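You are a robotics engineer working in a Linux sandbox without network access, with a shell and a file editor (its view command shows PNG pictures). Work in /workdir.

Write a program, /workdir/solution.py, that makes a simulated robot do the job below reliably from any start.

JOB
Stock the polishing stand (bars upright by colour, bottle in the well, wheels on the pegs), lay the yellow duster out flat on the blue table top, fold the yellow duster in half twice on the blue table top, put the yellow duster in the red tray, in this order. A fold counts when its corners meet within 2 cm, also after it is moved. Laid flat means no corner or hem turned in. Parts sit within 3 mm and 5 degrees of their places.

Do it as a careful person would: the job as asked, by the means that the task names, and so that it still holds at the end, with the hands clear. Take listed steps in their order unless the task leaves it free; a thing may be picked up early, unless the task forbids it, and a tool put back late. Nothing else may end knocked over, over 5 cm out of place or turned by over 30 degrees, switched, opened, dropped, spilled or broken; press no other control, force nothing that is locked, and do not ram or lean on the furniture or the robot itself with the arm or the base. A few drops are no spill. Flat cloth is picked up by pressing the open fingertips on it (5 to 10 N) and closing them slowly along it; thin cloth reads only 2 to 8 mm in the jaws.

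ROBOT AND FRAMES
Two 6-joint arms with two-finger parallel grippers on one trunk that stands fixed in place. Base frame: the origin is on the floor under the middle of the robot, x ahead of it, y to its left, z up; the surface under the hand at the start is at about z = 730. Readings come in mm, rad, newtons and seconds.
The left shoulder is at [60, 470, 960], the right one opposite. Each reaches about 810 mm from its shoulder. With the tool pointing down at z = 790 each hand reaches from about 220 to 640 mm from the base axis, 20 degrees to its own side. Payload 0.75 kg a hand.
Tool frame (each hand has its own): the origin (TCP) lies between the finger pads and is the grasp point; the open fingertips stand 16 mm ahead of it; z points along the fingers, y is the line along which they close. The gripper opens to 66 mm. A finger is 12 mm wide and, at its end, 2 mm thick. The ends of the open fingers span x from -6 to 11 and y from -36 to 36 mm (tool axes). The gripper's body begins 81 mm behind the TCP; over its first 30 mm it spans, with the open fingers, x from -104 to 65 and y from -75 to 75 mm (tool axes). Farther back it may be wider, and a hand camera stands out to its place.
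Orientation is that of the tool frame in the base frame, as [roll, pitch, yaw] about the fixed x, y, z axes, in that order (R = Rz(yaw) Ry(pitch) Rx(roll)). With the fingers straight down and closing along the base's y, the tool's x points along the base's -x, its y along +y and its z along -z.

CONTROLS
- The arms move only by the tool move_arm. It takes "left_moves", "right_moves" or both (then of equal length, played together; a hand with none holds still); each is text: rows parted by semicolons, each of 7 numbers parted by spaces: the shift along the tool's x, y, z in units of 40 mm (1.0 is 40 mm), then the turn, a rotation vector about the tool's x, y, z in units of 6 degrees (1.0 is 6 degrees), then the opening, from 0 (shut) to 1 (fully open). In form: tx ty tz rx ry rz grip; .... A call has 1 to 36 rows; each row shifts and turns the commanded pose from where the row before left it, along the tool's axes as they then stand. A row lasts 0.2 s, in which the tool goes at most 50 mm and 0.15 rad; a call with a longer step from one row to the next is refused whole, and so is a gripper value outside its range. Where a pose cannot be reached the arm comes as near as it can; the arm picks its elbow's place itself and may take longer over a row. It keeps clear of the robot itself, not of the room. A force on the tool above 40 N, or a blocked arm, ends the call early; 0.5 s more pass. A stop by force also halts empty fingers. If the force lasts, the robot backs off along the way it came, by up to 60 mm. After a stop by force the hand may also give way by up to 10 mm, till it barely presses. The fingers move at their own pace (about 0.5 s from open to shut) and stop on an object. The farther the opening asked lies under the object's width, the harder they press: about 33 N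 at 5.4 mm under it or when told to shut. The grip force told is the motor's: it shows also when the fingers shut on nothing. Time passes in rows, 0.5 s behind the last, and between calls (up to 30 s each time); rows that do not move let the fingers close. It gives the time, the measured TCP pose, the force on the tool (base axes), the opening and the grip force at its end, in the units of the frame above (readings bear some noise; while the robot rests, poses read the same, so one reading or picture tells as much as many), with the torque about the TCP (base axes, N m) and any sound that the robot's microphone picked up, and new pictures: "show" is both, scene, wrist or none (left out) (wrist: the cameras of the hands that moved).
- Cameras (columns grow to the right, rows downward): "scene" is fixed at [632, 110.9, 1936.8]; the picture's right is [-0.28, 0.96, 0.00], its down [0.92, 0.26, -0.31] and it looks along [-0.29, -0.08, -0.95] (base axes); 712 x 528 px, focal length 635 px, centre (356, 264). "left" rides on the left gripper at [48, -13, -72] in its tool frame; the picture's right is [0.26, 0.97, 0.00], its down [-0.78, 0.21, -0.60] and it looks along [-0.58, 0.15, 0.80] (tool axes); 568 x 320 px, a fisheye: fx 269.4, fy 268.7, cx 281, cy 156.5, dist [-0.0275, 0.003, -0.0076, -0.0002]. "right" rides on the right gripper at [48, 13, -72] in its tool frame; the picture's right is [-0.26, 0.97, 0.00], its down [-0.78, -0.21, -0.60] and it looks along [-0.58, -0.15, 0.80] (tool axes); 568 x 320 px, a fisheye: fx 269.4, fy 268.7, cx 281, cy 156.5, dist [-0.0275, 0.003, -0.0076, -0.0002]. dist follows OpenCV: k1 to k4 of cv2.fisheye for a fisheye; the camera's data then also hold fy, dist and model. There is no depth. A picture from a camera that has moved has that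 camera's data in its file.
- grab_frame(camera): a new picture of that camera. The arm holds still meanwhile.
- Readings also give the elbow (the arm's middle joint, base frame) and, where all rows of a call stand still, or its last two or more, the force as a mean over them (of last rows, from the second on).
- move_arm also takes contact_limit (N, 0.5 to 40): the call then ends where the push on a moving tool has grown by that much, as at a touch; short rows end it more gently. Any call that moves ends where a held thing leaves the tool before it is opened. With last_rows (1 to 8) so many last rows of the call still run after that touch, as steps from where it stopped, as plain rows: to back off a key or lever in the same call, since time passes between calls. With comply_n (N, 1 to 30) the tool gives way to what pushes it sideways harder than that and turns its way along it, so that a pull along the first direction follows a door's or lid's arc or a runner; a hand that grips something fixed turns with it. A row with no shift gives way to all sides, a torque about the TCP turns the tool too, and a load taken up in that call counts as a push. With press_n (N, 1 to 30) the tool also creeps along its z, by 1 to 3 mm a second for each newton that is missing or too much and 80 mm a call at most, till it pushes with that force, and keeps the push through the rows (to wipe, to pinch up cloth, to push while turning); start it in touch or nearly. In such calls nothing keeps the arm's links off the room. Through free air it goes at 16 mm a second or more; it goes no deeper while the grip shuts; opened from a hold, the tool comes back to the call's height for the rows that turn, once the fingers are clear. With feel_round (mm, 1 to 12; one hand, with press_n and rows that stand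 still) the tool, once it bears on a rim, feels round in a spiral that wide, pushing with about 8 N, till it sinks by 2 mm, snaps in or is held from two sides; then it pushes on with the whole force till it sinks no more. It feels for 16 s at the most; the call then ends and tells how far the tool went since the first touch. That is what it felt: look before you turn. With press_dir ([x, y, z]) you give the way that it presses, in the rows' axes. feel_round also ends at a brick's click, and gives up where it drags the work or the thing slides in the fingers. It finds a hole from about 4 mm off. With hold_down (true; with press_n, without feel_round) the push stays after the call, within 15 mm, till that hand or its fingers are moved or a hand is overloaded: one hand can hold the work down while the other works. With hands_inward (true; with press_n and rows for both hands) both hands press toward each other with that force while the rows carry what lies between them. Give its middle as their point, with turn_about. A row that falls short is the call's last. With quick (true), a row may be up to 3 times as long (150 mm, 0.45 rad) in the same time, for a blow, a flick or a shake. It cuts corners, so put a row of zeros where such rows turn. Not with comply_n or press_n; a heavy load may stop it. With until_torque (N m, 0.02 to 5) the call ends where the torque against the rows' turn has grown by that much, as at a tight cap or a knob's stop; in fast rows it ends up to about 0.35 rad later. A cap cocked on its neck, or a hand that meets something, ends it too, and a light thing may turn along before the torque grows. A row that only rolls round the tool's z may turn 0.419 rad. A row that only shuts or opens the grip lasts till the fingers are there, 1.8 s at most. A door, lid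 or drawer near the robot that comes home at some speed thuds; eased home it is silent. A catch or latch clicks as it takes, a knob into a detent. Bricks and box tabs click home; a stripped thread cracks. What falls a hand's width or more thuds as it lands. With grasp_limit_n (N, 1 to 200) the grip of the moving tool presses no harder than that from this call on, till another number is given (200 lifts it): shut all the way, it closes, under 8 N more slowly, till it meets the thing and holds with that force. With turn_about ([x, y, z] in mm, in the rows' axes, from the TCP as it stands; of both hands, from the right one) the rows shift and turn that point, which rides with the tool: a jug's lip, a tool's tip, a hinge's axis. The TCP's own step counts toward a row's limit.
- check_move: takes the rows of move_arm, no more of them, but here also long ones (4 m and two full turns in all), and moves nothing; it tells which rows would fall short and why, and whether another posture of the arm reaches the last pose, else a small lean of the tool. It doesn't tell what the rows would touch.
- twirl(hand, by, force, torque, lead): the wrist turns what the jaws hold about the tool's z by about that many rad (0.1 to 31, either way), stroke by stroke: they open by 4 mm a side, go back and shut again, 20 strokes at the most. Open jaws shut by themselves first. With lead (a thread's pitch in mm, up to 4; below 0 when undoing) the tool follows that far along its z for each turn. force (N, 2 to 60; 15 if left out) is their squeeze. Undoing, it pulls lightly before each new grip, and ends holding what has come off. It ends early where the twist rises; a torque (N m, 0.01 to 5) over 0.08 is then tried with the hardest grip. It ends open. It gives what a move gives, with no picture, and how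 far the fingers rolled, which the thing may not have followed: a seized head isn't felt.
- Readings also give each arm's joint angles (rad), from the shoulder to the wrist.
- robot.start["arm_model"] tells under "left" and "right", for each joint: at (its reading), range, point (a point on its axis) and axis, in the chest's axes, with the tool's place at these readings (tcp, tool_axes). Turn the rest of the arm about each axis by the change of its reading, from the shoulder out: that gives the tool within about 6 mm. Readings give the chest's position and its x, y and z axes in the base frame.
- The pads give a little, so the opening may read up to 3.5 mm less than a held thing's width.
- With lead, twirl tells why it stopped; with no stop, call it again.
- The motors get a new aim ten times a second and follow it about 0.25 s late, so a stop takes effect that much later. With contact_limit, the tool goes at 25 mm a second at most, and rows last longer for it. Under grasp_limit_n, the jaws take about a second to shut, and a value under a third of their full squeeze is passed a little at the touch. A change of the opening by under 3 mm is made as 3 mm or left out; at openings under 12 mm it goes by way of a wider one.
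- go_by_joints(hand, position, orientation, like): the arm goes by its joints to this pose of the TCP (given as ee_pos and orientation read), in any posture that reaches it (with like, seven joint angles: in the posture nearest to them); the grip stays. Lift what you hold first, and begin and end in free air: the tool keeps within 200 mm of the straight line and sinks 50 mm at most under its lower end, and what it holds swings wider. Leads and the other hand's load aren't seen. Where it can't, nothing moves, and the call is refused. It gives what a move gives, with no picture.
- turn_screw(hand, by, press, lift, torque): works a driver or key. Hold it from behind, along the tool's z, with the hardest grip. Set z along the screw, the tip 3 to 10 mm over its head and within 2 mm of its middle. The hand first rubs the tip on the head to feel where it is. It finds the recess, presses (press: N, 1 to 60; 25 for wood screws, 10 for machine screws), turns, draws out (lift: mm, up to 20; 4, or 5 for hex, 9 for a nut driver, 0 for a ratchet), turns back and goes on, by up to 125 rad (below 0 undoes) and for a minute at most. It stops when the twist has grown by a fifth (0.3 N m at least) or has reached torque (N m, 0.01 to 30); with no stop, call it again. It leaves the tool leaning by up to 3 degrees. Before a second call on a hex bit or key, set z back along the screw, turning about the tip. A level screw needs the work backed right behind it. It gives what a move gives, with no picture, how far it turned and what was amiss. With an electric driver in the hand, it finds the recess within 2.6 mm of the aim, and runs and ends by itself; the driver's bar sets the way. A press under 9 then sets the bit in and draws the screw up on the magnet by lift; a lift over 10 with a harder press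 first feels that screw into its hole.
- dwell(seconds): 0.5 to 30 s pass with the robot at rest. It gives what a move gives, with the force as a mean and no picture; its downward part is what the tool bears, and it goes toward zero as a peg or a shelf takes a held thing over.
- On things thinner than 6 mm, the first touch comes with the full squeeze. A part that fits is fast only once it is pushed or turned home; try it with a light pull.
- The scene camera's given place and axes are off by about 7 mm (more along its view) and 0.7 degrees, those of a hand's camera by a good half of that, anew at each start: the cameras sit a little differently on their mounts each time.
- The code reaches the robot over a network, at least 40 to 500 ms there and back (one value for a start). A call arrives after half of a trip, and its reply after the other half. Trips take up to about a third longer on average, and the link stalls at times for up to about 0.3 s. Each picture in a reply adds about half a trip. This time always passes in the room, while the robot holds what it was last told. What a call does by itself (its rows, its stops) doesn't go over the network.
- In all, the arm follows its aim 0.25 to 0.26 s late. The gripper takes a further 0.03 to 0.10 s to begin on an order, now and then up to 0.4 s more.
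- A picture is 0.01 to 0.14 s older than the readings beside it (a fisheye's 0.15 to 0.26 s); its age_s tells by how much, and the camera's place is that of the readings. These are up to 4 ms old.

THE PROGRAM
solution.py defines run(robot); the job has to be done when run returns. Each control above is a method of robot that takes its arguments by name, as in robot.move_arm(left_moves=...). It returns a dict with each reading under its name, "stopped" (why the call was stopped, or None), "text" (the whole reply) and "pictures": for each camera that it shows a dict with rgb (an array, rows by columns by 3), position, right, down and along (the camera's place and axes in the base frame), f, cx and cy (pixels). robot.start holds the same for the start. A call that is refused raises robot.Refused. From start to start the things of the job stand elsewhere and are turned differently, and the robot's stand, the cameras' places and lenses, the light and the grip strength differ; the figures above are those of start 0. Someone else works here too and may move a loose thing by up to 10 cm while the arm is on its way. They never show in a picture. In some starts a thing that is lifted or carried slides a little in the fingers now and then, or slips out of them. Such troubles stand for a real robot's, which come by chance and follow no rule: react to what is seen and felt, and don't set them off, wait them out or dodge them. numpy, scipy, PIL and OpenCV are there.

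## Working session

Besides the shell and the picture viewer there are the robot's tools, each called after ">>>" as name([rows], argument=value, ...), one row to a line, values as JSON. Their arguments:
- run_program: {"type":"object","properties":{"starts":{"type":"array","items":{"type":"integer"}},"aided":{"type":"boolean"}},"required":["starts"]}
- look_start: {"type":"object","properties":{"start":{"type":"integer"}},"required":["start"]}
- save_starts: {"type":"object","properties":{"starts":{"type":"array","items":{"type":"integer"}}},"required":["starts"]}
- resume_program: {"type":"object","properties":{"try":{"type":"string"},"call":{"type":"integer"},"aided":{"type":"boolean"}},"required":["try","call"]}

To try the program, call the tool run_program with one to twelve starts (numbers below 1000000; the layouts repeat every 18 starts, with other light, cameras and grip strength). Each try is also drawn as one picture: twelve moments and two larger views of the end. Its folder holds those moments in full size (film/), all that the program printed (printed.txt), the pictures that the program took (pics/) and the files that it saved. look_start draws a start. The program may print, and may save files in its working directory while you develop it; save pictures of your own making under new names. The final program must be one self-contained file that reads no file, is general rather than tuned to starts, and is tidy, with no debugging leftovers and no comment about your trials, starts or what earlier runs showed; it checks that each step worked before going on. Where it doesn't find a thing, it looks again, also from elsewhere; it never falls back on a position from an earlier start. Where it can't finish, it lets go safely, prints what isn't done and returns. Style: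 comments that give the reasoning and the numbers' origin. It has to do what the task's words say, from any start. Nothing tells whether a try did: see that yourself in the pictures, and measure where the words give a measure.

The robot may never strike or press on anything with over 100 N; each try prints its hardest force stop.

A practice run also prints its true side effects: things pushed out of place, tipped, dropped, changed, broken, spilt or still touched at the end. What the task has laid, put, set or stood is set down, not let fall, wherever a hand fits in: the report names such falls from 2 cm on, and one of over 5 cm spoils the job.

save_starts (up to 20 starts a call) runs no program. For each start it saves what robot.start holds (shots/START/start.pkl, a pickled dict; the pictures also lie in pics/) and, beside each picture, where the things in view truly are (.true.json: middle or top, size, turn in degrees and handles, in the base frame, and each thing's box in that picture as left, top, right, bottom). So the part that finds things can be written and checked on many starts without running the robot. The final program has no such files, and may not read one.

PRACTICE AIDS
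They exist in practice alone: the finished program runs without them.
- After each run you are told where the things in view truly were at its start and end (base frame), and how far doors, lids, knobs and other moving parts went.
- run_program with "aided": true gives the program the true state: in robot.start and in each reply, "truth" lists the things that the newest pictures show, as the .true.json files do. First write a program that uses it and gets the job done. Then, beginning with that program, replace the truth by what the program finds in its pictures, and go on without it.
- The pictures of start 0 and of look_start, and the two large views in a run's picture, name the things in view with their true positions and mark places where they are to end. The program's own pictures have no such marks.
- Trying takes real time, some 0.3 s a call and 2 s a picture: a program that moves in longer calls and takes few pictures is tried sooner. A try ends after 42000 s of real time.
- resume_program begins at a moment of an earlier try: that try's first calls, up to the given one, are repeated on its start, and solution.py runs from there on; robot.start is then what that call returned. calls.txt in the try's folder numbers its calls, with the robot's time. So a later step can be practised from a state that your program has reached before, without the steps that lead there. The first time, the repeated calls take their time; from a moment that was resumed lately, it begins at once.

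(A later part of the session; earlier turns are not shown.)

```bash
cd /workdir && for f in runs/109_start*/out.txt; do echo $f | cut -d/ -f2; grep -B3 -h '\] FLAT' $f | grep CLOTH | python3 -c "
import sys,re
for l in sys.stdin:
    c=eval(re.search(r'CLOTH (\[\[.*\]\])',l).group(1)); print('  flat',l.split()[0],[p[2] for p in c],'far',[i for i in range(4) if c[i][0]>sum(p[0] for p in c)/4],l.split('top')[1].strip())
"; grep -h -E '\] = (fold|into)' $f | cut -d' ' -f1,5- | sed 's/, /,/g; s/fill [0-9.]*//' | cut -c1-150; done
```

```text
109_start48
  flat [342 [21, 14, 14, 17] far [1, 2] 21.00 open 0.98
  flat [765 [9, 15, 14, 5] far [0, 3] 15.00 open 0.96
[358 fold_across [[79,149,1],[80,144,22],[81,-150,9],[46,-115,1]] top 22 GAP [(22,5),(50,49)] [149. 299.] short 8  -6 True
[382 fold_along [[83,75,1],[84,69,18],[62,67,8],[1,-18,10]] top 32 GAP [105 105] [151. 149.] short 12  -11 True
[389 into_tray [[83,75,1],[84,69,18],[62,67,8],[0,-18,10]] top 32 GAP [105 105] [151. 148.] short 12  -10 False
[396 into_tray [[83,75,1],[84,69,18],[62,67,8],[0,-18,10]] top 32 GAP [105 105] [151. 148.] short 12  -11 False
[403 into_tray [[83,75,1],[84,69,18],[62,67,8],[0,-18,10]] top 32 GAP [105 105] [151. 148.] short 12  -11 False
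[410 into_tray [[83,75,1],[84,69,18],[62,67,8],[0,-18,10]] top 32 GAP [105 105] [151. 148.] short 12  -11 False
[781 fold_across [[78,-148,9],[52,-127,1],[71,151,1],[80,134,10]] top 18 GAP [(35,34),(22,20)] [149. 297.] short 11  -9 True
[805 fold_along [[77,65,20],[46,27,25],[74,80,1],[82,62,9]] top 34 GAP [65 60] [150. 154.] short 15  -13 True
[812 into_tray [[77,65,20],[45,27,25],[73,80,1],[81,62,9]] top 34 GAP [65 60] [150. 154.] short 15  -13 False
[819 into_tray [[77,65,20],[46,27,25],[73,80,1],[81,62,9]] top 34 GAP [65 60] [150. 154.] short 15  -13 False
[826 into_tray [[77,65,20],[46,27,25],[73,80,1],[81,62,9]] top 34 GAP [65 60] [150. 154.] short 15  -13 False
[833 into_tray [[77,65,20],[46,27,25],[73,80,1],[81,62,9]] top 34 GAP [65 60] [150. 154.] short 15  -13 False
109_start49
  flat [246 [1, 1, 1, 1] far [0, 1] 11.00 open 0.98
  flat [580 [2, 5, 1, 1] far [1, 2] 15.00 open 0.96
[262 fold_across [[76,-148,3],[73,148,6],[65,151,5],[68,-146,2]] top 16 GAP [(9,9),(9,9)] [148. 297.] short 5  -7 True
[286 fold_along [[66,61,12],[75,79,6],[66,82,5],[62,45,10]] top 25 GAP [38 38] [149. 160.] short 10  -8 False
[596 fold_across [[65,149,5],[70,133,6],[75,-147,1],[65,-143,1]] top 18 GAP [(17,17),(11,11)] [146. 295.] short 7  -7 True
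[620 fold_along [[66,77,4],[71,60,5],[65,74,22],[64,44,30]] top 30 GAP [42 32] [147. 148.] short 15  -5 True
[637 into_tray [[56,77,5],[72,64,8],[71,74,21],[70,47,34]] top 34 GAP [44 33] [146. 145.] short 12  7 True
109_start50
  flat [396 [1, 2, 1, 4] far [0, 1] 18.00 open 0.95
[412 fold_across [[69,-144,8],[66,150,2],[53,151,11],[59,-141,7]] top 16 GAP [(15,12),(11,11)] [149. 294.] short 5  -10 True
[436 fold_along [[66,59,20],[66,80,2],[53,82,11],[49,42,19]] top 39 GAP [45 42] [148. 156.] short 15  -11 True
[453 into_tray [[68,62,22],[64,83,5],[51,83,13],[50,41,20]] top 40 GAP [47 44] [147. 152.] short 11  -4 True
109_start51
  flat [298 [1, 1, 3, 1] far [0, 3] 12.00 open 0.96
  flat [442 [6, 12, 5, 1] far [1, 2] 12.00 open 0.97
[314 fold_across [[68,-151,4],[56,-147,4],[60,141,1],[61,143,2]] top 21 GAP [(13,13),(2,2)] [147. 294.] short 7  -7 True
[338 fold_along [[71,35,23],[61,17,14],[56,84,1],[57,85,2]] top 48 GAP [70 69] [149. 155.] short 16  -10 True
[345 into_tray [[71,36,23],[60,17,14],[56,85,1],[56,86,2]] top 48 GAP [70 69] [149. 154.] short 16  -10 False
[352 into_tray [[71,36,23],[60,17,14],[55,85,1],[56,86,2]] top 48 GAP [70 69] [149. 154.] short 16  -11 False
[359 into_tray [[71,36,23],[60,17,14],[56,85,1],[56,86,2]] top 48 GAP [70 69] [149. 154.] short 16  -10 False
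[366 into_tray [[71,36,23],[60,17,14],[55,85,1],[56,86,2]] top 48 GAP [70 69] [149. 154.] short 16  -11 False
[458 fold_across [[60,145,1],[66,145,14],[69,-147,16],[53,-149,11]] top 16 GAP [(14,6),(17,16)] [149. 295.] short 6  -7 True
[482 fold_along [[61,74,1],[68,73,15],[70,48,16],[54,39,18]] top 38 GAP [40 37] [149. 150.] short 12  -15 True
[489 into_tray [[61,74,1],[67,74,15],[69,49,16],[53,39,18]] top 38 GAP [40 37] [148. 150.] short 12  -15 False
[496 into_tray [[61,74,1],[67,74,15],[69,48,16],[53,39,18]] top 38 GAP [40 37] [148. 150.] short 12  -15 False
[503 into_tray [[61,74,1],[67,74,15],[69,49,16],[53,39,18]] top 38 GAP [40 37] [148. 150.] short 12  -15 False
[510 into_tray [[61,74,1],[67,74,15],[69,49,16],[53,39,18]] top 38 GAP [40 37] [148. 150.] short 12  -15 False
109_start52
  flat [382 [9, 3, 1, 15] far [0, 1] 19.00 open 0.96
  flat [549 [1, 1, 6, 7] far [0, 3] 15.00 open 0.96
[398 fold_across [[68,145,7],[63,-143,7],[59,-145,6],[38,135,1]] top 16 GAP [(4,4),(32,31)] [148. 295.] short 6  -8 True
[422 fold_along [[78,67,8],[58,56,16],[47,46,18],[46,60,1]] top 27 GAP [39 38] [158. 150.] short 18  -8 False
[565 fold_across [[66,149,8],[59,145,6],[58,-152,1],[64,-134,7]] top 24 GAP [(8,8),(20,19)] [147. 299.] short 8  -9 True
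[589 fold_along [[66,82,7],[59,77,5],[50,43,26],[57,41,17]] top 26 GAP [46 43] [149. 163.] short 11  -12 False
109_start53
  flat [384 [10, 2, 16, 11] far [0, 3] 16.00 open 0.96
  flat [639 [8, 7, 11, 4] far [2, 3] 13.00 open 0.97
  flat [665 [10, 2, 12, 4] far [2, 3] 12.00 open 0.95
[392 fold_across [[140,-146,10],[-144,-142,1],[-146,144,13],[133,145,11]] top 13 GAP [] [287. 289.] short 8  2 False
[408 fold_across [[50,-157,10],[58,-136,13],[59,155,1],[68,132,22]] top 22 GAP [(22,21),(32,25)] [144. 304.] short 15  -7 False
[647 fold_across [[-152,146,8],[-140,-142,7],[135,-143,14],[135,140,4]] top 14 GAP [] [278. 291.] short 7  2 False
[681 fold_across [[61,151,1],[67,-141,2],[67,-145,18],[69,142,6]] top 18 GAP [(16,4),(13,12)] [147. 295.] short 8  -6 True
[705 fold_along [[60,79,1],[58,57,24],[59,78,16],[70,70,3]] top 42 GAP [32 22] [150. 147.] short 8  -4 True
[722 into_tray [[57,77,5],[65,61,34],[65,79,16],[64,76,5]] top 38 GAP [34 18] [147. 142.] short 7  -3 True
109_start54
  flat [236 [3, 18, 1, 1] far [2, 3] 18.00 open 0.97
  flat [589 [11, 18, 13, 14] far [2, 3] 18.00 open 0.98
[252 fold_across [[72,-148,1],[71,149,1],[74,150,1],[74,-146,1]] top 14 GAP [(3,3),(4,4)] [150. 298.] short 3  -7 True
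[276 fold_along [[60,49,19],[72,78,1],[75,79,1],[65,54,20]] top 23 GAP [39 34] [149. 159.] short 7  -6 False
[605 fold_across [[67,-148,1],[68,144,1],[71,149,13],[70,-143,15]] top 16 GAP [(14,6),(15,6)] [148. 298.] short 9  -7 True
[629 fold_along [[58,57,24],[68,71,1],[76,76,4],[66,69,7]] top 25 GAP [33 26] [148. 150.] short 5  -10 True
[646 into_tray [[61,69,24],[68,72,5],[74,76,7],[73,72,9]] top 26 GAP [23 15] [147. 145.] short 6  0 True
109_start55
  flat [258 [7, 6, 1, 1] far [2, 3] 18.00 open 0.95
  flat [421 [9, 8, 1, 1] far [0, 1] 12.00 open 0.97
  flat [646 [8, 13, 4, 14] far [2, 3] 16.00 open 0.98
  flat [816 [1, 1, 3, 1] far [0, 3] 21.00 open 0.94
[274 fold_across [[44,-138,1],[62,148,4],[72,137,12],[49,-157,3]] top 19 GAP [(17,15),(19,19)] [147. 302.] short 11  -5 True
[287 fold_along [[44,-139,1],[61,147,4],[71,136,12],[49,-157,3]] top 19 GAP [(17,15),(19,19)] [147. 301.] short 12  -5 False
[300 fold_along [[44,-139,1],[61,147,4],[71,136,12],[49,-157,3]] top 19 GAP [(17,15),(19,19)] [147. 301.] short 12  -5 False
[313 fold_along [[44,-139,1],[61,147,4],[71,136,12],[49,-157,3]] top 19 GAP [(17,15),(19,19)] [147. 301.] short 12  -5 False
[326 fold_along [[44,-139,1],[61,147,4],[71,136,12],[49,-157,3]] top 19 GAP [(17,15),(19,19)] [147. 301.] short 12  -5 False
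[437 fold_across [[63,142,18],[60,-141,7],[49,-153,1],[60,141,10]] top 20 GAP [(17,16),(9,3)] [147. 297.] short 18  -9 False
[662 fold_across [[59,145,4],[56,-137,4],[59,-147,29],[66,135,20]] top 29 GAP [(27,10),(20,13)] [145. 298.] short 11  -8 True
[686 fold_along [[58,80,4],[27,-2,43],[61,-2,35],[66,70,20]] top 43 GAP [95 87] [146. 163.] short 12  -14 False
[832 fold_across [[63,-156,1],[54,-139,1],[41,149,9],[49,123,1]] top 16 GAP [(19,19),(29,27)] [154. 303.] short 19  -8 False
109_start56
  flat [505 [4, 15, 7, 5] far [1, 2] 17.00 open 0.96
  flat [687 [17, 19, 8, 1] far [0, 1] 19.00 open 0.93
[521 fold_across [[64,151,8],[71,144,17],[75,-147,12],[69,-144,6]] top 17 GAP [(13,10),(9,7)] [147. 297.] short 5  -8 True
[545 fold_along [[68,76,6],[72,69,19],[57,65,33],[55,5,24]] top 33 GAP [74 71] [152. 148.] short 9  -7 True
[562 into_tray [[56,79,5],[70,75,12],[60,69,34],[52,-9,14]] top 37 GAP [88 87] [148. 143.] short 9  7 True
[703 fold_across [[74,-139,19],[63,139,26],[60,151,3],[65,-145,1]] top 26 GAP [(26,12),(21,11)] [148. 294.] short 13  -10 True
[727 fold_along [[59,55,13],[67,72,26],[64,84,3],[55,34,17]] top 31 GAP [53 51] [153. 163.] short 13  -12 False
109_start57
  flat [372 [1, 1, 1, 1] far [1, 2] 15.00 open 0.98
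[388 fold_across [[67,-148,6],[73,-143,7],[75,146,6],[69,145,4]] top 15 GAP [(9,9),(6,6)] [149. 295.] short 6  -7 True
[412 fold_along [[59,57,18],[61,60,19],[76,75,5],[71,74,3]] top 22 GAP [28 25] [151. 154.] short 5  -6 True
[429 into_tray [[60,65,29],[65,65,26],[69,82,5],[63,71,6]] top 35 GAP [31 20] [151. 145.] short 9  -5 True
109_start61
  flat [949 [1, 3, 36, 1] far [0, 3] 50.00 open 0.31
  flat [1115 [1, 3, 36, 1] far [0, 3] 50.00 open 0.31
[965 fold_across [[91,-10,1],[76,-121,3],[41,89,36],[124,122,1]] top 50 GAP [116 112] [142. 295.] short 12  -7 True
[989 fold_along [[91,-84,1],[76,-195,3],[41,14,36],[123,47,1]] top 50 GAP [116 112] [143. 148.] short 12  -7 True
[1006 into_tray [[61,-324,1],[21,-428,3],[35,-216,36],[123,-203,1]] top 50 GAP [116 112] [146. 140.] short 16  7 True
[1131 fold_across [[100,-10,1],[90,-121,3],[47,87,36],[128,123,1]] top 50 GAP [116 112] [137. 296.] short 10  -9 True
[1155 fold_along [[98,-88,1],[85,-199,3],[47,10,36],[129,44,1]] top 50 GAP [116 112] [137. 162.] short 19  -8 False
109_start62
  flat [300 [2, 1, 1, 2] far [0, 3] 9.00 open 0.99
[316 fold_across [[70,-148,7],[62,-145,6],[68,150,6],[74,146,8]] top 19 GAP [(8,8),(7,6)] [148. 294.] short 6  -5 True
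[340 fold_along [[65,62,5],[63,44,7],[71,81,6],[76,77,8]] top 26 GAP [38 38] [150. 161.] short 8  -6 False
```

```bash
cd /workdir && cat > dev/t60.py <<'E'
import glob,re,numpy as np
rows=[]
for f in glob.glob('runs/*/out.txt'):
    for l in open(f):
        m=re.search(r'CLOTH (\[\[.*\]\]) top (\S+) open (\S+)',l)
        if m:
            try: rows.append((f.split('/')[1],l.split()[0],np.array(eval(m.group(1))),float(m.group(2))))
            except: pass
print(len(rows))
hang=[r for r in rows if r[3]>250]
for name,pairs in (('side',[(0,1),(1,2),(2,3),(3,0)]),('d02',[(0,2)]),('d13',[(1,3)])):
    d=sorted([(round(np.linalg.norm(r[2][i]-r[2][j])),abs(r[2][i][2]-r[2][j][2])) for r in hang for i,j in pairs],reverse=True); print('hang',name,[(a,int(b)) for a,b in d[:25]])
    d=sorted([round(np.linalg.norm(r[2][i]-r[2][j])) for r in rows if r[3]<25 for i,j in pairs],reverse=True); print('flat',name,d[:40:2])
E
python3 dev/t60.py; grep -h -E 'STOCKED|\] FLAT' runs/109_start5[0-4]/out.txt; python3 - <<'E'
import json,glob
f=sorted(glob.glob('/workdir/shots/0/pics/*scene*.true.json'))[0]
for t in json.load(open(f)) if isinstance(json.load(open(f)),list) else json.load(open(f))['things']:
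    if 'duster' in t['name'] or 'tray' in t['name']: print(t)
E
```

```text
696
hang side []
flat side [298, 296, 296, 296, 295, 295, 295, 294, 294, 294, 294, 294, 293, 293, 293, 293, 293, 293, 293, 292]
hang d02 []
flat d02 [418, 417, 416, 414, 414, 413, 413, 413, 412, 412, 412, 412, 412, 412, 412, 411, 411, 411, 410, 410]
hang d13 []
flat d13 [413, 408, 406, 405, 403, 401, 400, 399, 399, 399, 398, 397, 396, 395, 395, 394, 394, 394, 393, 392]
[181 340s 349w] STOCKED []
[396 1063s 2070w] FLAT
[178 321s 340w] STOCKED []
[298 721s 1457w] FLAT
[442 1132s 2217w] FLAT
[219 386s 395w] STOCKED []
[382 932s 1875w] FLAT
[549 1479s 3169w] FLAT
[210 343s 353w] STOCKED []
[384 876s 1685w] FLAT
[639 1632s 3393w] FLAT
[665 1704s 3537w] FLAT
[190 314s 328w] STOCKED []
[236 459s 760w] FLAT
[589 1613s 3335w] FLAT
{'name': 'yellow duster', 'centre': [505.0, 97.0, 750.0], 'corners': [[442.0, 60.0, 760.0], [508.0, -37.0, 733.0], [595.0, 180.0, 740.0], [557.0, 225.0, 731.0]], 'top_z': 799.0, 'own_corners': [[527.0, 59.0, 731.0], [508.0, -37.0, 733.0], [458.0, 104.0, 799.0], [561.0, 197.0, 731.0]], 'lies_open': 0.3, 'box': [295, 359, 425, 461]}
{'name': 'red tray', 'top': [450.0, 375.0, 734.0], 'size': [200.0, 200.0], 'yaw': 90.0}
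{'name': 'red tray', 'centre': [450.0, 375.0, 742.0], 'size': [210.0, 210.0, 25.0], 'yaw': -90.0, 'tilt': 0, 'foot_top_z': [730.0, 755.0], 'box': [449, 343, 584, 485]}
```

```bash
cd /workdir && grep -h PAIR runs/109_start54/out.txt runs/109_start57/out.txt | cut -c1-100; cat dev/raw.py; cat dev/t34.py; cat dev/dry.py | head -40
```

```text
[256 520s 922w] PAIR fold_acrossL 254 256 left 0 [439.1 227.6]
[262 536s 934w] PAIR fold_acrossR 260 262 right 0 [403.2 -67.9]
[280 582s 1013w] PAIR fold_alongL 278 280 left 0 [440.7 235.8]
[609 1674s 3482w] PAIR fold_acrossL 607 609 left 0 [440.7 227.4]
[615 1690s 3492w] PAIR fold_acrossR 613 615 right 0 [405.8 -68.4]
[633 1736s 3558w] PAIR fold_alongL 631 633 left 0 [443.4 214.8]
[650 1781s 3638w] PAIR into_trayL 648 650 left 0 [514.9 432.1]
[392 884s 1619w] PAIR fold_acrossL 390 392 left 0 [449.9 363.7]
[397 890s 1624w] PAIR fold_acrossR 395 397 left 25 [416.2  71.1]
[416 935s 1705w] PAIR fold_alongL 414 416 left 0 [450.8 370. ]
[433 976s 1794w] PAIR into_trayL 431 433 left 0 [521.9 584.6]
"""python3 dev/raw.py cols scale run:nums : raw pictures (scene cropped round the cloth)"""
import sys; sys.path.insert(0,'/workdir/dev')
from off import *
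ims=[];labels=[]
for a in sys.argv[3:]:
    run,nums=a.split(':'); d=glob.glob('/workdir/runs/%s*'%run)[0]
    fs=sorted(glob.glob(d+'/v*.pkl')) if nums=='all' else [d+'/v%03d.pkl'%int(n) for n in nums.split(',')]
    for f in fs:
        v=load(f); labels.append(run+' '+f[-7:-4]); im=img(v)
        for t in v.truth or []:
            if t['name']=='yellow duster':
                for k,c in enumerate(t['own_corners']):
                    u=v.project(np.array(c)); dots(im,u,r=2); cv2.putText(im,str(k),(int(u[0])+4,int(u[1])-3),0,.4,(255,0,255),1)
        if v.name=='scene':
            tx,ty=v.d['given']['table'][:2]; u=v.project(np.array([380,ty,800.])).astype(int)
            x0=int(np.clip(u[0]-190,0,712-380)); y0=int(np.clip(u[1]-107,0,528-214)); im=cv2.resize(im[y0:y0+214,x0:x0+380],(568,320),interpolation=cv2.INTER_CUBIC)
        ims.append(im)
show(ims,int(sys.argv[1]),float(sys.argv[2]),labels)
from off import *
def hp(v):
    g=np.log(v.rgb@np.array([.3,.4,.3],np.float32)+8); return cv2.GaussianBlur(g,(0,0),0.7)-cv2.GaussianBlur(g,(0,0),2.5)
def sweep(a,b,hs,win=4):
    A,B=hp(a),hp(b); pix=np.indices(a.clear.shape)[::-1].transpose(1,2,0); out=[]
    bl=lambda x: cv2.GaussianBlur(x,(0,0),win)
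    for h in hs:
        px=b.project(a.lift(pix,h)).astype(np.float32); W=cv2.remap(B,px[...,0],px[...,1],cv2.INTER_LINEAR)
        out.append(bl(A*W)/np.sqrt(bl(A*A)*bl(W*W)+1e-12))
    out=np.array(out); return hs[out.argmax(0)],out.max(0)
ims=[]
for p,q in [('036_start0/v311','036_start0/v316'),('036_start0/v326','036_start0/v331'),('031_start0/v272','031_start0/v274')]:
    a,b=load('/workdir/runs/%s.pkl'%p),load('/workdir/runs/%s.pkl'%q)
    H,C=sweep(a,b,np.arange(-6,30,0.5)); y=a.painted('yellow')
    print(p,a.pose.p,b.pose.p,np.percentile(C[y],[25,50,75]).round(2).tolist(),hp(a)[grown(y,-8)].std(),hp(a)[20:80,100:200].std())
    ims+=[img(a),img(b),cv2.applyColorMap(np.clip((H+6)*7,0,255).astype(np.uint8),cv2.COLORMAP_TURBO)[...,::-1]*(C>0.4)[...,None]]
show(ims,3)
"""dry run helpers: restore a checkpoint with a fake robot that follows paths exactly"""
from off import *
import types
def restore(path):
    w=Folder.__new__(Folder); w.left=Arm.__new__(Arm); w.right=Arm.__new__(Arm); w.arms=(w.left,w.right); w.sightings=[]
    class U(pickle.Unpickler):
        def persistent_load(s,i): return Pose(i[1],i[2]) if i[0]=='Pose' else getattr(w,i[1]) if i[0]=='Arm' else Part(i[1],Pose(i[2],i[3])) if i[0]=='Part' else None
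    d=U(open(path,'rb')).load(); w.__dict__.update(d['w'])
    for k,v in d['arms'].items(): getattr(w,k).__dict__.update(v)
    w.truth=d['truth']; w.log=[]
    def play(paths,openings=None,pressing=False,**o):
        for arm,path in paths.items():
            qs=np.array([arm.q]+[arm.solve(p) for p in path]); jump=np.abs(np.diff(qs,axis=0)).max()
            if jump>0.5: print('   JUMP',arm.name,jump.round(2))
            arm.read_q=arm.solve(path[-1])-arm.offset
            if openings and arm in openings: arm.width=arm.opening=max(2.5,np.atleast_1d(openings[arm])[-1])
        w.log.append(paths)
    def still(openings,rows=1,**o):
        for arm,v in openings.items(): arm.width=arm.opening=max(2.5,np.atleast_1d(v)[-1])
    w.play=play; w.hold_still=still; w.press=lambda arm,f,way: play({arm:[arm.pose.raised(-9)]})
    return w
def note(*a):
    if a[0] not in ('pressed','pinched') or (a[0]=='pressed' and VERB): print('  ',*[('%.2f'%x if isinstance(x,float) else x) for x in a])
VERB=False
lib.note=note
import traceback; lib.traceback=traceback
```

```bash
cd /workdir && python3 dev/raw.py 3 1 109_start54:254,260,278,631,648 109_start57:414
```

```text
(no output)
```

View /workdir/v/a.png

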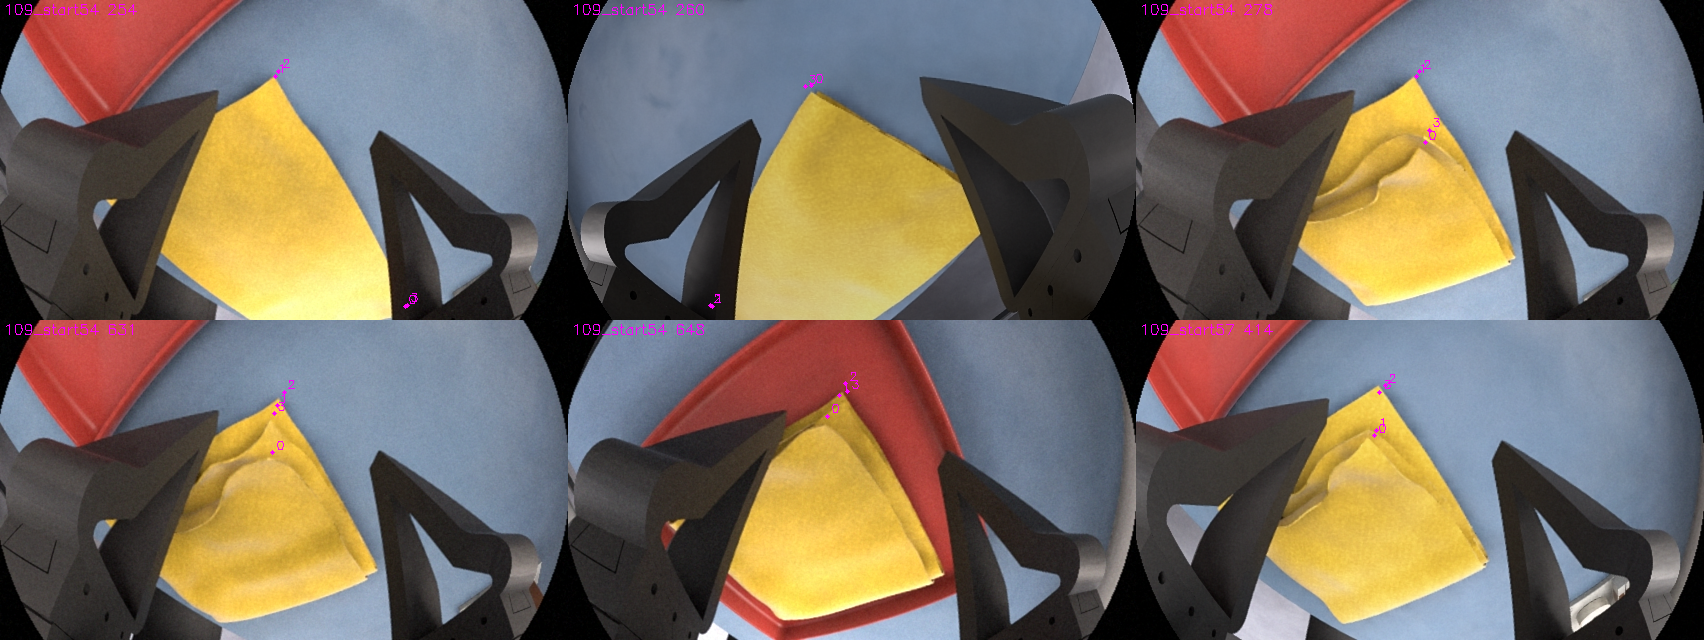

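```bash
cd /workdir && cat > dev/t60.py <<'E'
import glob,re,numpy as np,pickle
rows=[]
for f in sorted(glob.glob('runs/0[0-9]*/v*.pkl')):
    if int(f.split('/')[1][:3]) in (39,45,89) or int(f.split('/')[-1][1:-4])<170: continue
    try: d=pickle.load(open(f,'rb'))
    except Exception: continue
    for t in d.get('truth') or []:
        if t['name']=='yellow duster' and t['top_z']>730+120: rows.append((f[5:],np.array(t['own_corners'])-(0,0,730),t['top_z']-730,{k:((v[0]+v[1]@(3.4,0,16)-(0,0,730)).round().astype(int).tolist(),round(v[2],1)) for k,v in d['hands'].items() if v[2]<12}))
print(len(rows)); pickle.dump(rows,open('dev/hang.pkl','wb'))
hang=[r for r in rows if r[2]>250]
for name,pairs in (('side',[(0,1),(1,2),(2,3),(3,0)]),('d02',[(0,2)]),('d13',[(1,3)])):
    d=sorted([(round(np.linalg.norm(r[1][i]-r[1][j])),abs(r[1][i][2]-r[1][j][2])) for r in hang for i,j in pairs],reverse=True); print('hang',name,[(a,int(b)) for a,b in d[:25]])
for r in rows:
    if int(r[0][:3]) in (20,21,23,65,66,67,87,93,94,95): print(r[0],r[1].astype(int).tolist(),r[2],r[3])
E
time python3 dev/t60.py
```

```text
574
hang side [(294, 293), (293, 290), (293, 284), (293, 283), (292, 144), (291, 14), (288, 286), (288, 25), (288, 25), (287, 163), (287, 11), (287, 8), (286, 286), (286, 16), (286, 13), (286, 1), (285, 283), (285, 59), (285, 32), (285, 21), (285, 13), (285, 8), (284, 281), (284, 271), (284, 167)]
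hang d02 [(416, 413), (409, 403), (409, 401), (408, 406), (404, 21), (403, 253), (401, 400), (401, 399), (401, 385), (400, 398), (399, 14), (398, 389), (398, 264), (397, 396), (396, 388), (396, 388), (396, 388), (395, 395), (395, 390), (394, 390), (394, 22), (394, 6), (393, 388), (393, 262), (393, 245)]
hang d13 [(396, 45), (394, 393), (390, 387), (383, 375), (383, 282), (381, 372), (379, 256), (378, 376), (377, 372), (373, 363), (373, 220), (372, 279), (372, 238), (372, 2), (371, 226), (370, 370), (369, 242), (369, 241), (369, 43), (368, 23), (367, 4), (365, 247), (364, 358), (363, 363), (363, 284)]
020_start4/v232.pkl [[584, -16, 31], [541, -10, 288], [559, 251, 309], [558, 269, 32]] 310.0 {'left': ([562, 253, 295], 3.7), 'right': ([563, -1, 292], 2.6)}
020_start4/v253.pkl [[577, -49, 74], [568, -2, 276], [551, 247, 308], [575, 238, 49]] 319.0 {'left': ([562, 246, 296], 3.7), 'right': ([567, 0, 295], 1.9)}
020_start4/v278.pkl [[571, 232, 8], [608, 155, 53], [555, 265, 289], [532, 235, 41]] 290.0 {'left': ([567, 261, 279], 2.6), 'right': ([566, -7, 293], 0.0)}
021_start4/v254.pkl [[493, -36, 18], [472, -32, 19], [471, 256, 24], [483, 251, 21]] 167.0 {'left': ([486, 229, 153], 2.6), 'right': ([488, -11, 150], 3.0)}
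021_start4/v268.pkl [[438, 45, 24], [430, 51, 23], [431, 50, 30], [425, 73, 31]] 169.0 {'left': ([356, 45, 154], 3.7)}
023_start4/v284.pkl [[532, 305, 55], [521, 313, 52], [523, 313, 57], [523, 334, 54]] 197.0 {'left': ([462, 326, 173], 3.3)}
065_start0/v289.pkl [[400, -86, 234], [419, -87, 232], [445, 17, 4], [449, 6, 1]] 248.0 {'left': ([371, -48, 222], 3.2)}
066_start0/v289.pkl [[431, 180, 4], [439, 198, 9], [392, 279, 254], [402, 277, 247]] 279.0 {'left': ([367, 235, 250], 3.2)}
067_start0/v289.pkl [[415, -54, 307], [441, -32, 296], [434, -14, 28], [428, -31, 26]] 308.0 {'left': ([372, -29, 283], 3.2)}
067_start0/v291.pkl [[409, 144, 138], [425, 142, 127], [428, 46, 1], [408, 8, 1]] 153.0 {'left': ([369, 178, 128], 3.2)}
087_start0/v343.pkl [[376, 306, 42], [380, 311, 36], [373, 280, 61], [386, 278, 42]] 178.0 {'left': ([441, 301, 161], 8.6)}
093_start0/v293.pkl [[277, -71, 12], [294, -67, 16], [278, 223, 20], [267, 220, 20]] 166.0 {'left': ([273, 213, 152], 2.9), 'right': ([277, -66, 148], 2.6)}
094_start0/v293.pkl [[499, -70, 7], [514, -65, 12], [491, 224, 11], [480, 220, 11]] 157.0 {'left': ([483, 213, 144], 2.9), 'right': ([487, -64, 142], 2.9)}
095_start0/v294.pkl [[289, -67, 113], [472, -68, 6], [474, 224, 4], [290, 205, 147]] 148.0 {'left': ([288, 203, 133], 2.9), 'right': ([293, -57, 129], 2.9)}
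real	0m4.359s
user	0m0.772s
sys	0m1.684s
```

```bash
cd /workdir && for r in 021 063 064 102; do tail -22 runs/${r}_*/out.txt | cut -c1-190; ls runs/${r}_*/ | grep '^v' | tr '\n' ' '; echo; done
```

```text
[241 0s 133w] quad [[257.5510061528687, -36.598335181755274], [250.15920353672286, 250.57300058255527], [542.1708146158029, 254.68300733013865], [545.0780672608092, -37.78112342963057]]
[245 508s 141w] pressed left [ 2.4 -2.2  2.2] [-3.3  2.6 11. ] lean 0.00
[246 516s 162w] pinched left [ 3.5 -2.5  2.2] [-3.   2.2  9.4] 2.60
[250 525s 184w] pressed right [ 3.4  2.  -0.3] [-7.  -8.1  9.8] lean 0.00
[251 532s 208w] pinched right [ 4.2  3.8 -0.2] [2.5 2.  8.8] 3.00
[252 532s 209w] pinched! CLOTH [[527, -43, 4], [268, -33, 5], [273, 256, 17], [528, 251, 1]] sides [259, 289, 256, 294] top 18.00 open 0.88
[254 537s 224w] hung! CLOTH [[493, -36, 18], [472, -32, 19], [471, 256, 24], [483, 251, 21]] sides [21, 288, 13, 287] top 167.00 open 0.11
[256 542s 238w] laid CLOTH [[421, -47, 9], [419, -39, 3], [424, 253, 1], [430, 247, 1]] sides [10, 292, 8, 294] top 34.00 open 0.49
[260 552s 248w] fold1 CLOTH [[422, -47, 9], [419, -39, 3], [424, 253, 1], [431, 247, 1]] sides [10, 292, 9, 294] top 17.00 open 0.50
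[260 552s 248w] RECT [[290.0, 256.0], [286.0, -40.0], [432.0, -42.0], [436.0, 254.0]] [296.2 145.8 296.2 145.8] 9.04 207.89
[260 552s 248w] CHECKPOINT 
[260 552s 248w] {(1, 0): 9, (3, 2): 9}
[260 552s 248w] quad [[281.3891137135682, -38.48378334539437], [288.28331669041523, 255.30517977346523], [433.4193415375542, 251.42480225842056], [427.01984223369243, -45.41688593251713]]
[264 561s 257w] pressed left [ 0.2 -2.5  3.3] [-1.7  2.5 10.4] lean 0.00
[265 568s 286w] pinched left [ 1.4 -4.   3.3] [-2.8  3.6  8.7] 3.70
[266 568s 288w] pinched! CLOTH [[424, -36, 10], [423, -31, 3], [455, 216, 1], [460, 208, 1]] sides [9, 249, 9, 247] top 41.00 open 0.45
[268 572s 304w] hung! CLOTH [[438, 45, 24], [430, 51, 23], [431, 50, 30], [425, 73, 31]] sides [10, 7, 24, 32] top 169.00 open 0.09
[270 578s 318w] laid CLOTH [[444, 104, 9], [436, 106, 4], [435, 114, 3], [441, 126, 1]] sides [10, 8, 14, 24] top 44.00 open 0.25
[274 585s 328w] fold2 CLOTH [[445, 103, 8], [437, 106, 3], [436, 113, 2], [442, 126, 1]] sides [10, 7, 14, 24] top 43.00 open 0.26
[274 585s 328w] RECT [[442.0, 253.0], [295.0, 244.0], [305.0, 96.0], [452.0, 106.0]] [147.3 148.  147.3 148. ] 14.50 146.67
[274 585s 328w] CHECKPOINT 
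[274 585s 328w] {(1, 0): 9, (2, 0): 13, (2, 1): 7, (3, 0): 23, (3, 1): 21, (3, 2): 14}
v241.pkl v252.pkl v254.pkl v256.pkl v260.pkl v266.pkl v268.pkl v270.pkl v274.pkl 
[0 0s 0w] resumed /workdir/runs/045_start0/ck280.pkl 1.40
[280 0s 0w] JOB fold2(w,cloth,46,force=16,step=3.2)
[281 0s 1w] start CLOTH [[435, -57, 6], [446, -50, 10], [431, 243, 6], [438, 231, 1]] sides [14, 293, 15, 288] top 27.00 open 0.51
[281 0s 1w] spot [371.   91.3]
[285 670s 16w] pressed left [375.2  85.9 732.5] [ 4.  -5.1  2.5] [-3.1  3.  18.7] heading 0.82 lean 0.00
[286 680s 65w] pinched left [380.4  85.6 732.2] [-2.3  3.3 17.2] 5.00
[287 680s 68w] pinched! CLOTH [[438, -71, 7], [452, -48, 7], [441, 218, 5], [447, 207, 1]] sides [27, 266, 13, 278] top 28.00 open 0.46
[289 686s 88w] hung! CLOTH [[372, -66, 7], [435, 8, 1], [436, 69, 19], [348, 140, 1]] sides [97, 64, 114, 207] top 140.00 open 0.26
[291 691s 105w] laid CLOTH [[348, -36, 6], [456, 64, 6], [438, 96, 3], [347, 157, 1]] sides [147, 37, 110, 193] top 36.00 open 0.33
[295 700s 122w] fold2 CLOTH [[348, -36, 6], [457, 63, 5], [438, 96, 3], [347, 157, 1]] sides [147, 38, 110, 193] top 37.00 open 0.34
[295 700s 122w] RECT [[376.0, 229.0], [254.0, 40.0], [376.0, -38.0], [497.0, 151.0]] [224.6 144.5 224.6 144.5] [  2.5  23.2   8.3 122.2] 170.29
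[295 700s 122w] CHECKPOINT 
[295 700s 122w] GAPS {(2, 1): 38} (array([375.8,  95.6]), array([ 0.8, -0.5]), array([144.5, 224.6]))
v281.pkl v287.pkl v289.pkl v291.pkl v295.pkl 
[0 0s 0w] resumed /workdir/runs/045_start0/ck280.pkl 1.40
[280 0s 0w] JOB fold2(w,cloth,50,dx=-22,force=10,again=1)
[281 0s 1w] start CLOTH [[435, -57, 6], [446, -50, 10], [431, 243, 6], [438, 231, 1]] sides [14, 293, 15, 288] top 27.00 open 0.51
[281 0s 1w] spot [349.  91.]
[285 671s 14w] pressed left [351.1  87.5 732.3] [ 1.9 -3.3  2.3] [-3.7  4.2 13.3] heading 0.82 lean 0.00
[286 679s 65w] pinched left [353.5  86.4 732.2] [-3.4  3.9 12.5] 2.20
[287 679s 68w] pinched! CLOTH [[436, -61, 6], [444, -47, 8], [427, 226, 5], [435, 216, 1]] sides [16, 274, 13, 277] top 28.00 open 0.46
[290 685s 94w] freed! CLOTH [[433, -59, 6], [444, -47, 7], [437, 244, 5], [444, 233, 1]] sides [16, 291, 14, 292] top 29.00 open 0.51
[294 692s 103w] pressed left [351.2  87.7 732.3] [ 2.  -3.1  2.3] [-4.2  3.7 14.1] heading 0.82 lean 0.00
[295 696s 120w] pinched left [353.2  85.9 732. ] [ 1.5 -1.6 13.6] 8.60
[296 696s 124w] pinched! CLOTH [[430, -56, 6], [442, -42, 7], [431, 226, 5], [438, 215, 1]] sides [18, 268, 14, 271] top 29.00 open 0.44
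[298 702s 148w] hung! CLOTH [[349, -54, 6], [399, -37, 1], [408, 52, 4], [366, 106, 1]] sides [53, 90, 68, 161] top 143.00 open 0.19
[300 708s 165w] laid CLOTH [[331, -6, 7], [425, 64, 20], [400, 67, 1], [374, 129, 1]] sides [118, 32, 67, 142] top 42.00 open 0.24
[304 717s 180w] fold2 CLOTH [[332, -10, 7], [424, 63, 18], [400, 67, 1], [374, 129, 1]] sides [118, 30, 67, 145] top 45.00 open 0.25
[304 717s 180w] RECT [[312.0, 202.0], [286.0, 15.0], [413.0, -2.0], [439.0, 185.0]] [188.9 128.2 188.9 128.2] [16.8 88.7 54.3 10. ] 144.56
[304 717s 180w] CHECKPOINT 
[304 717s 180w] GAPS {(2, 1): 24, (3, 1): 83, (3, 2): 67} (array([362.4,  99.9]), array([ 1. , -0.1]), array([128.2, 188.9]))
v281.pkl v287.pkl v290.pkl v296.pkl v298.pkl v300.pkl v304.pkl 
[0 0s 1070w] resumed /workdir/runs/101_start36/ck252.pkl 0.61
[252 0s 1070w] JOB s2(w, c)
[253 0s 1071w] = start [[-66, 150, 1], [-67, -143, 1], [-69, -147, 3], [-70, 140, 2]] top 14 GAP [(5, 4), (10, 10)] [148. 295.] short 5 fill 0.995 3 None
[253 0s 1071w] CHECKPOINT 
[257 544s 1097w] pressed left [459.9  74.6 733.2] [ 2.  -2.   3.2] [-1.1  0.6 10.4] heading 2.67 lean 0.00
[258 552s 1140w] walk 8 z 3.21 3.30 w 5.20 lean 0.00
[265 564s 1201w] walk 40 z 3.14 3.14 w 4.10 lean 0.00
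[272 580s 1309w] walk 73 z 3.05 3.05 w 3.70 lean 0.00
[276 592s 1362w] hang CLOTH [[408, 80, 1], [398, 22, 1], [393, -9, 8], [394, 44, 12]] top 156.00 open 0.11
[281 604s 1399w] = s2 [[-37, -21, 1], [-58, -84, 1], [-82, -56, 3], [-57, -50, 5]] top 24 GAP [66 66] [156. 162.] short 24 fill 0.955 8 None
[281 604s 1399w] CHECKPOINT 
v253.pkl v261.pkl v268.pkl v275.pkl v281.pkl v283.pkl 
```

```bash
cd /workdir/sim && cat > e2.py <<'E'
from rig import *
for k in eval(sys.argv[1]):
    print(k); r=Rig(**k); w=r.w; r.flat(noise=3); c=w.duster()
    try:
        w.fold_across(c); c=r.report('f1'); r.snap(az=80,el=15,scale=2)
        w.fold_along(c); c=r.report('f2'); r.snap(az=45,el=45,scale=2)
    except Lost: print('lost'); r.snap()
    FILM=globals().setdefault('FILM',[]); FILM+=r.film
show(FILM,4,1,out='/workdir/v/%s.png'%sys.argv[2])
E
(python3 e2.py "[dict(c=c,mut=.6,muc=.6) for c in (10,13,16,20)]" a > a.txt &  python3 e2.py "[dict(c=c,mut=.6,muc=.6,yld=y) for c,y in ((13,60),(16,60),(20,60),(16,30))]" b > b.txt; wait); cat a.txt b.txt
```

```text
{'c': 10, 'mut': 0.6, 'muc': 0.6}
   pinched both 0 0
lost
{'c': 13, 'mut': 0.6, 'muc': 0.6}
   pinched both 3.60 3.60
= f1 [[73, -146, 1], [73, -145, 4], [72, 147, 4], [72, 147, 1]] top 33 GAP [(2, 0), (2, 0)] [146. 292.] t 11
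lost
{'c': 16, 'mut': 0.6, 'muc': 0.6}
   pinched both 3.60 3.60
= f1 [[73, -145, 1], [73, -146, 4], [73, 146, 4], [68, 148, 1]] top 35 GAP [(3, 1), (5, 5)] [146. 292.] t 23
lost
{'c': 20, 'mut': 0.6, 'muc': 0.6}
   pinched both 3.60 3.60
= f1 [[67, -144, 1], [71, -146, 4], [70, 146, 4], [62, 147, 1]] top 23 GAP [(5, 4), (8, 8)] [141. 293.] t 34
   tab 48.83 [ 30.1 192. ] -0.00
= f2 [[96, 55, 1], [37, 68, 8], [41, 74, 3], [44, 70, 1]] top 59 GAP [61 61] [170. 150.] t 41
{'c': 13, 'mut': 0.6, 'muc': 0.6, 'yld': 60}
   pinched both 3.60 3.60
= f1 [[73, -146, 1], [73, -145, 4], [71, 147, 4], [72, 146, 1]] top 34 GAP [(3, 1), (3, 1)] [146. 292.] t 10
lost
{'c': 16, 'mut': 0.6, 'muc': 0.6, 'yld': 60}
   pinched both 3.60 3.60
= f1 [[73, -145, 1], [73, -146, 4], [72, 146, 4], [70, 148, 1]] top 35 GAP [(3, 1), (4, 3)] [146. 292.] t 22
lost
{'c': 20, 'mut': 0.6, 'muc': 0.6, 'yld': 60}
   pinched both 3.60 3.60
= f1 [[73, -146, 1], [73, -146, 4], [73, 146, 4], [73, 146, 1]] top 7 GAP [(3, 1), (2, 0)] [146. 292.] t 34
lost
{'c': 16, 'mut': 0.6, 'muc': 0.6, 'yld': 30}
   pinched both 3.60 3.60
= f1 [[72, -147, 1], [73, -145, 4], [72, 147, 4], [73, 145, 1]] top 9 GAP [(4, 3), (3, 2)] [146. 293.] t 45
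   tab 48.59 [ 31.1 192.3] 0.00
= f2 [[77, 3, 8], [69, 27, 8], [71, 76, 4], [73, 71, 1]] top 43 GAP [73 73] [147. 149.] t 52
```

```bash
cd /workdir/sim && python3 - <<'E'
s=open('cl.py').read()
s=s.replace("def verts(s,p,R,w): return (FV+np.outer(FS*w/2,(0,1,0)))@R.T+p","def verts(s,p,R,w,n=None): return (FV+np.outer(FS*w/2,(0,1,0))+np.outer(2.5*(FS==s.ext.get(n,0)),(0,0,1)))@R.T+p")
s=s.replace("s.verts(*s.hand(n))-","s.verts(*s.hand(n),n)-").replace("s.aim={}; s.pins={};","s.aim={}; s.ext={}; s.pins={};")
s=s.replace("p,R,w=s.hand(n); items=[]; layers=0","p,R,w=s.hand(n); items=[]; layers=0; s.ext.pop(n,0)")
open('cl.py','w').write(s)
s=open('rig.py').read()
s=s.replace("        s.row({n:(P.p-Z,P.R,s.aim[n][2]*1000)},0.15)","        for k in (0,2):\n            if not U[k][2] and not U[k+1][2]: s.ext[n]=U[k][0]\n        s.row({n:(P.p-Z,P.R,s.aim[n][2]*1000)},0.15)")
open('rig.py','w').write(s)
E
(python3 e2.py "[dict(c=c,mut=.5,muc=.5,yld=45) for c in (20,25,30,35)]" a > a.txt &  python3 e2.py "[dict(c=c,mut=.5,muc=.5,yld=y) for c,y in ((20,70),(25,70),(30,70),(25,90))]" b > b.txt; wait); cat a.txt b.txt | grep -v pinched
```

```text
{'c': 20, 'mut': 0.5, 'muc': 0.5, 'yld': 45}
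= f1 [[68, -144, 1], [71, -146, 4], [70, 146, 4], [63, 147, 1]] top 23 GAP [(5, 4), (8, 8)] [141. 293.] t 9
   tab 48.50 [ 30.1 192.7] -0.00
= f2 [[65, 42, 58], [50, 35, 41], [72, 62, 3], [73, 57, 1]] top 58 GAP [59 34] [147. 130.] t 18
{'c': 25, 'mut': 0.5, 'muc': 0.5, 'yld': 45}
lost
{'c': 30, 'mut': 0.5, 'muc': 0.5, 'yld': 45}
= f1 [[73, -145, 4], [71, -147, 1], [73, 146, 4], [71, 147, 1]] top 13 GAP [(4, 3), (3, 2)] [145. 293.] t 26
lost
{'c': 35, 'mut': 0.5, 'muc': 0.5, 'yld': 45}
= f1 [[70, -147, 1], [73, -145, 4], [73, 147, 4], [73, 145, 1]] top 17 GAP [(5, 4), (3, 2)] [145. 293.] t 36
lost
{'c': 20, 'mut': 0.5, 'muc': 0.5, 'yld': 70}
= f1 [[73, -146, 1], [73, -146, 4], [73, 146, 4], [73, 146, 1]] top 5 GAP [(3, 1), (2, 0)] [146. 292.] t 9
lost
{'c': 25, 'mut': 0.5, 'muc': 0.5, 'yld': 70}
lost
{'c': 30, 'mut': 0.5, 'muc': 0.5, 'yld': 70}
= f1 [[71, -147, 1], [74, -144, 4], [70, 148, 4], [74, 145, 1]] top 12 GAP [(4, 4), (5, 4)] [146. 293.] t 22
lost
{'c': 25, 'mut': 0.5, 'muc': 0.5, 'yld': 90}
lost
```

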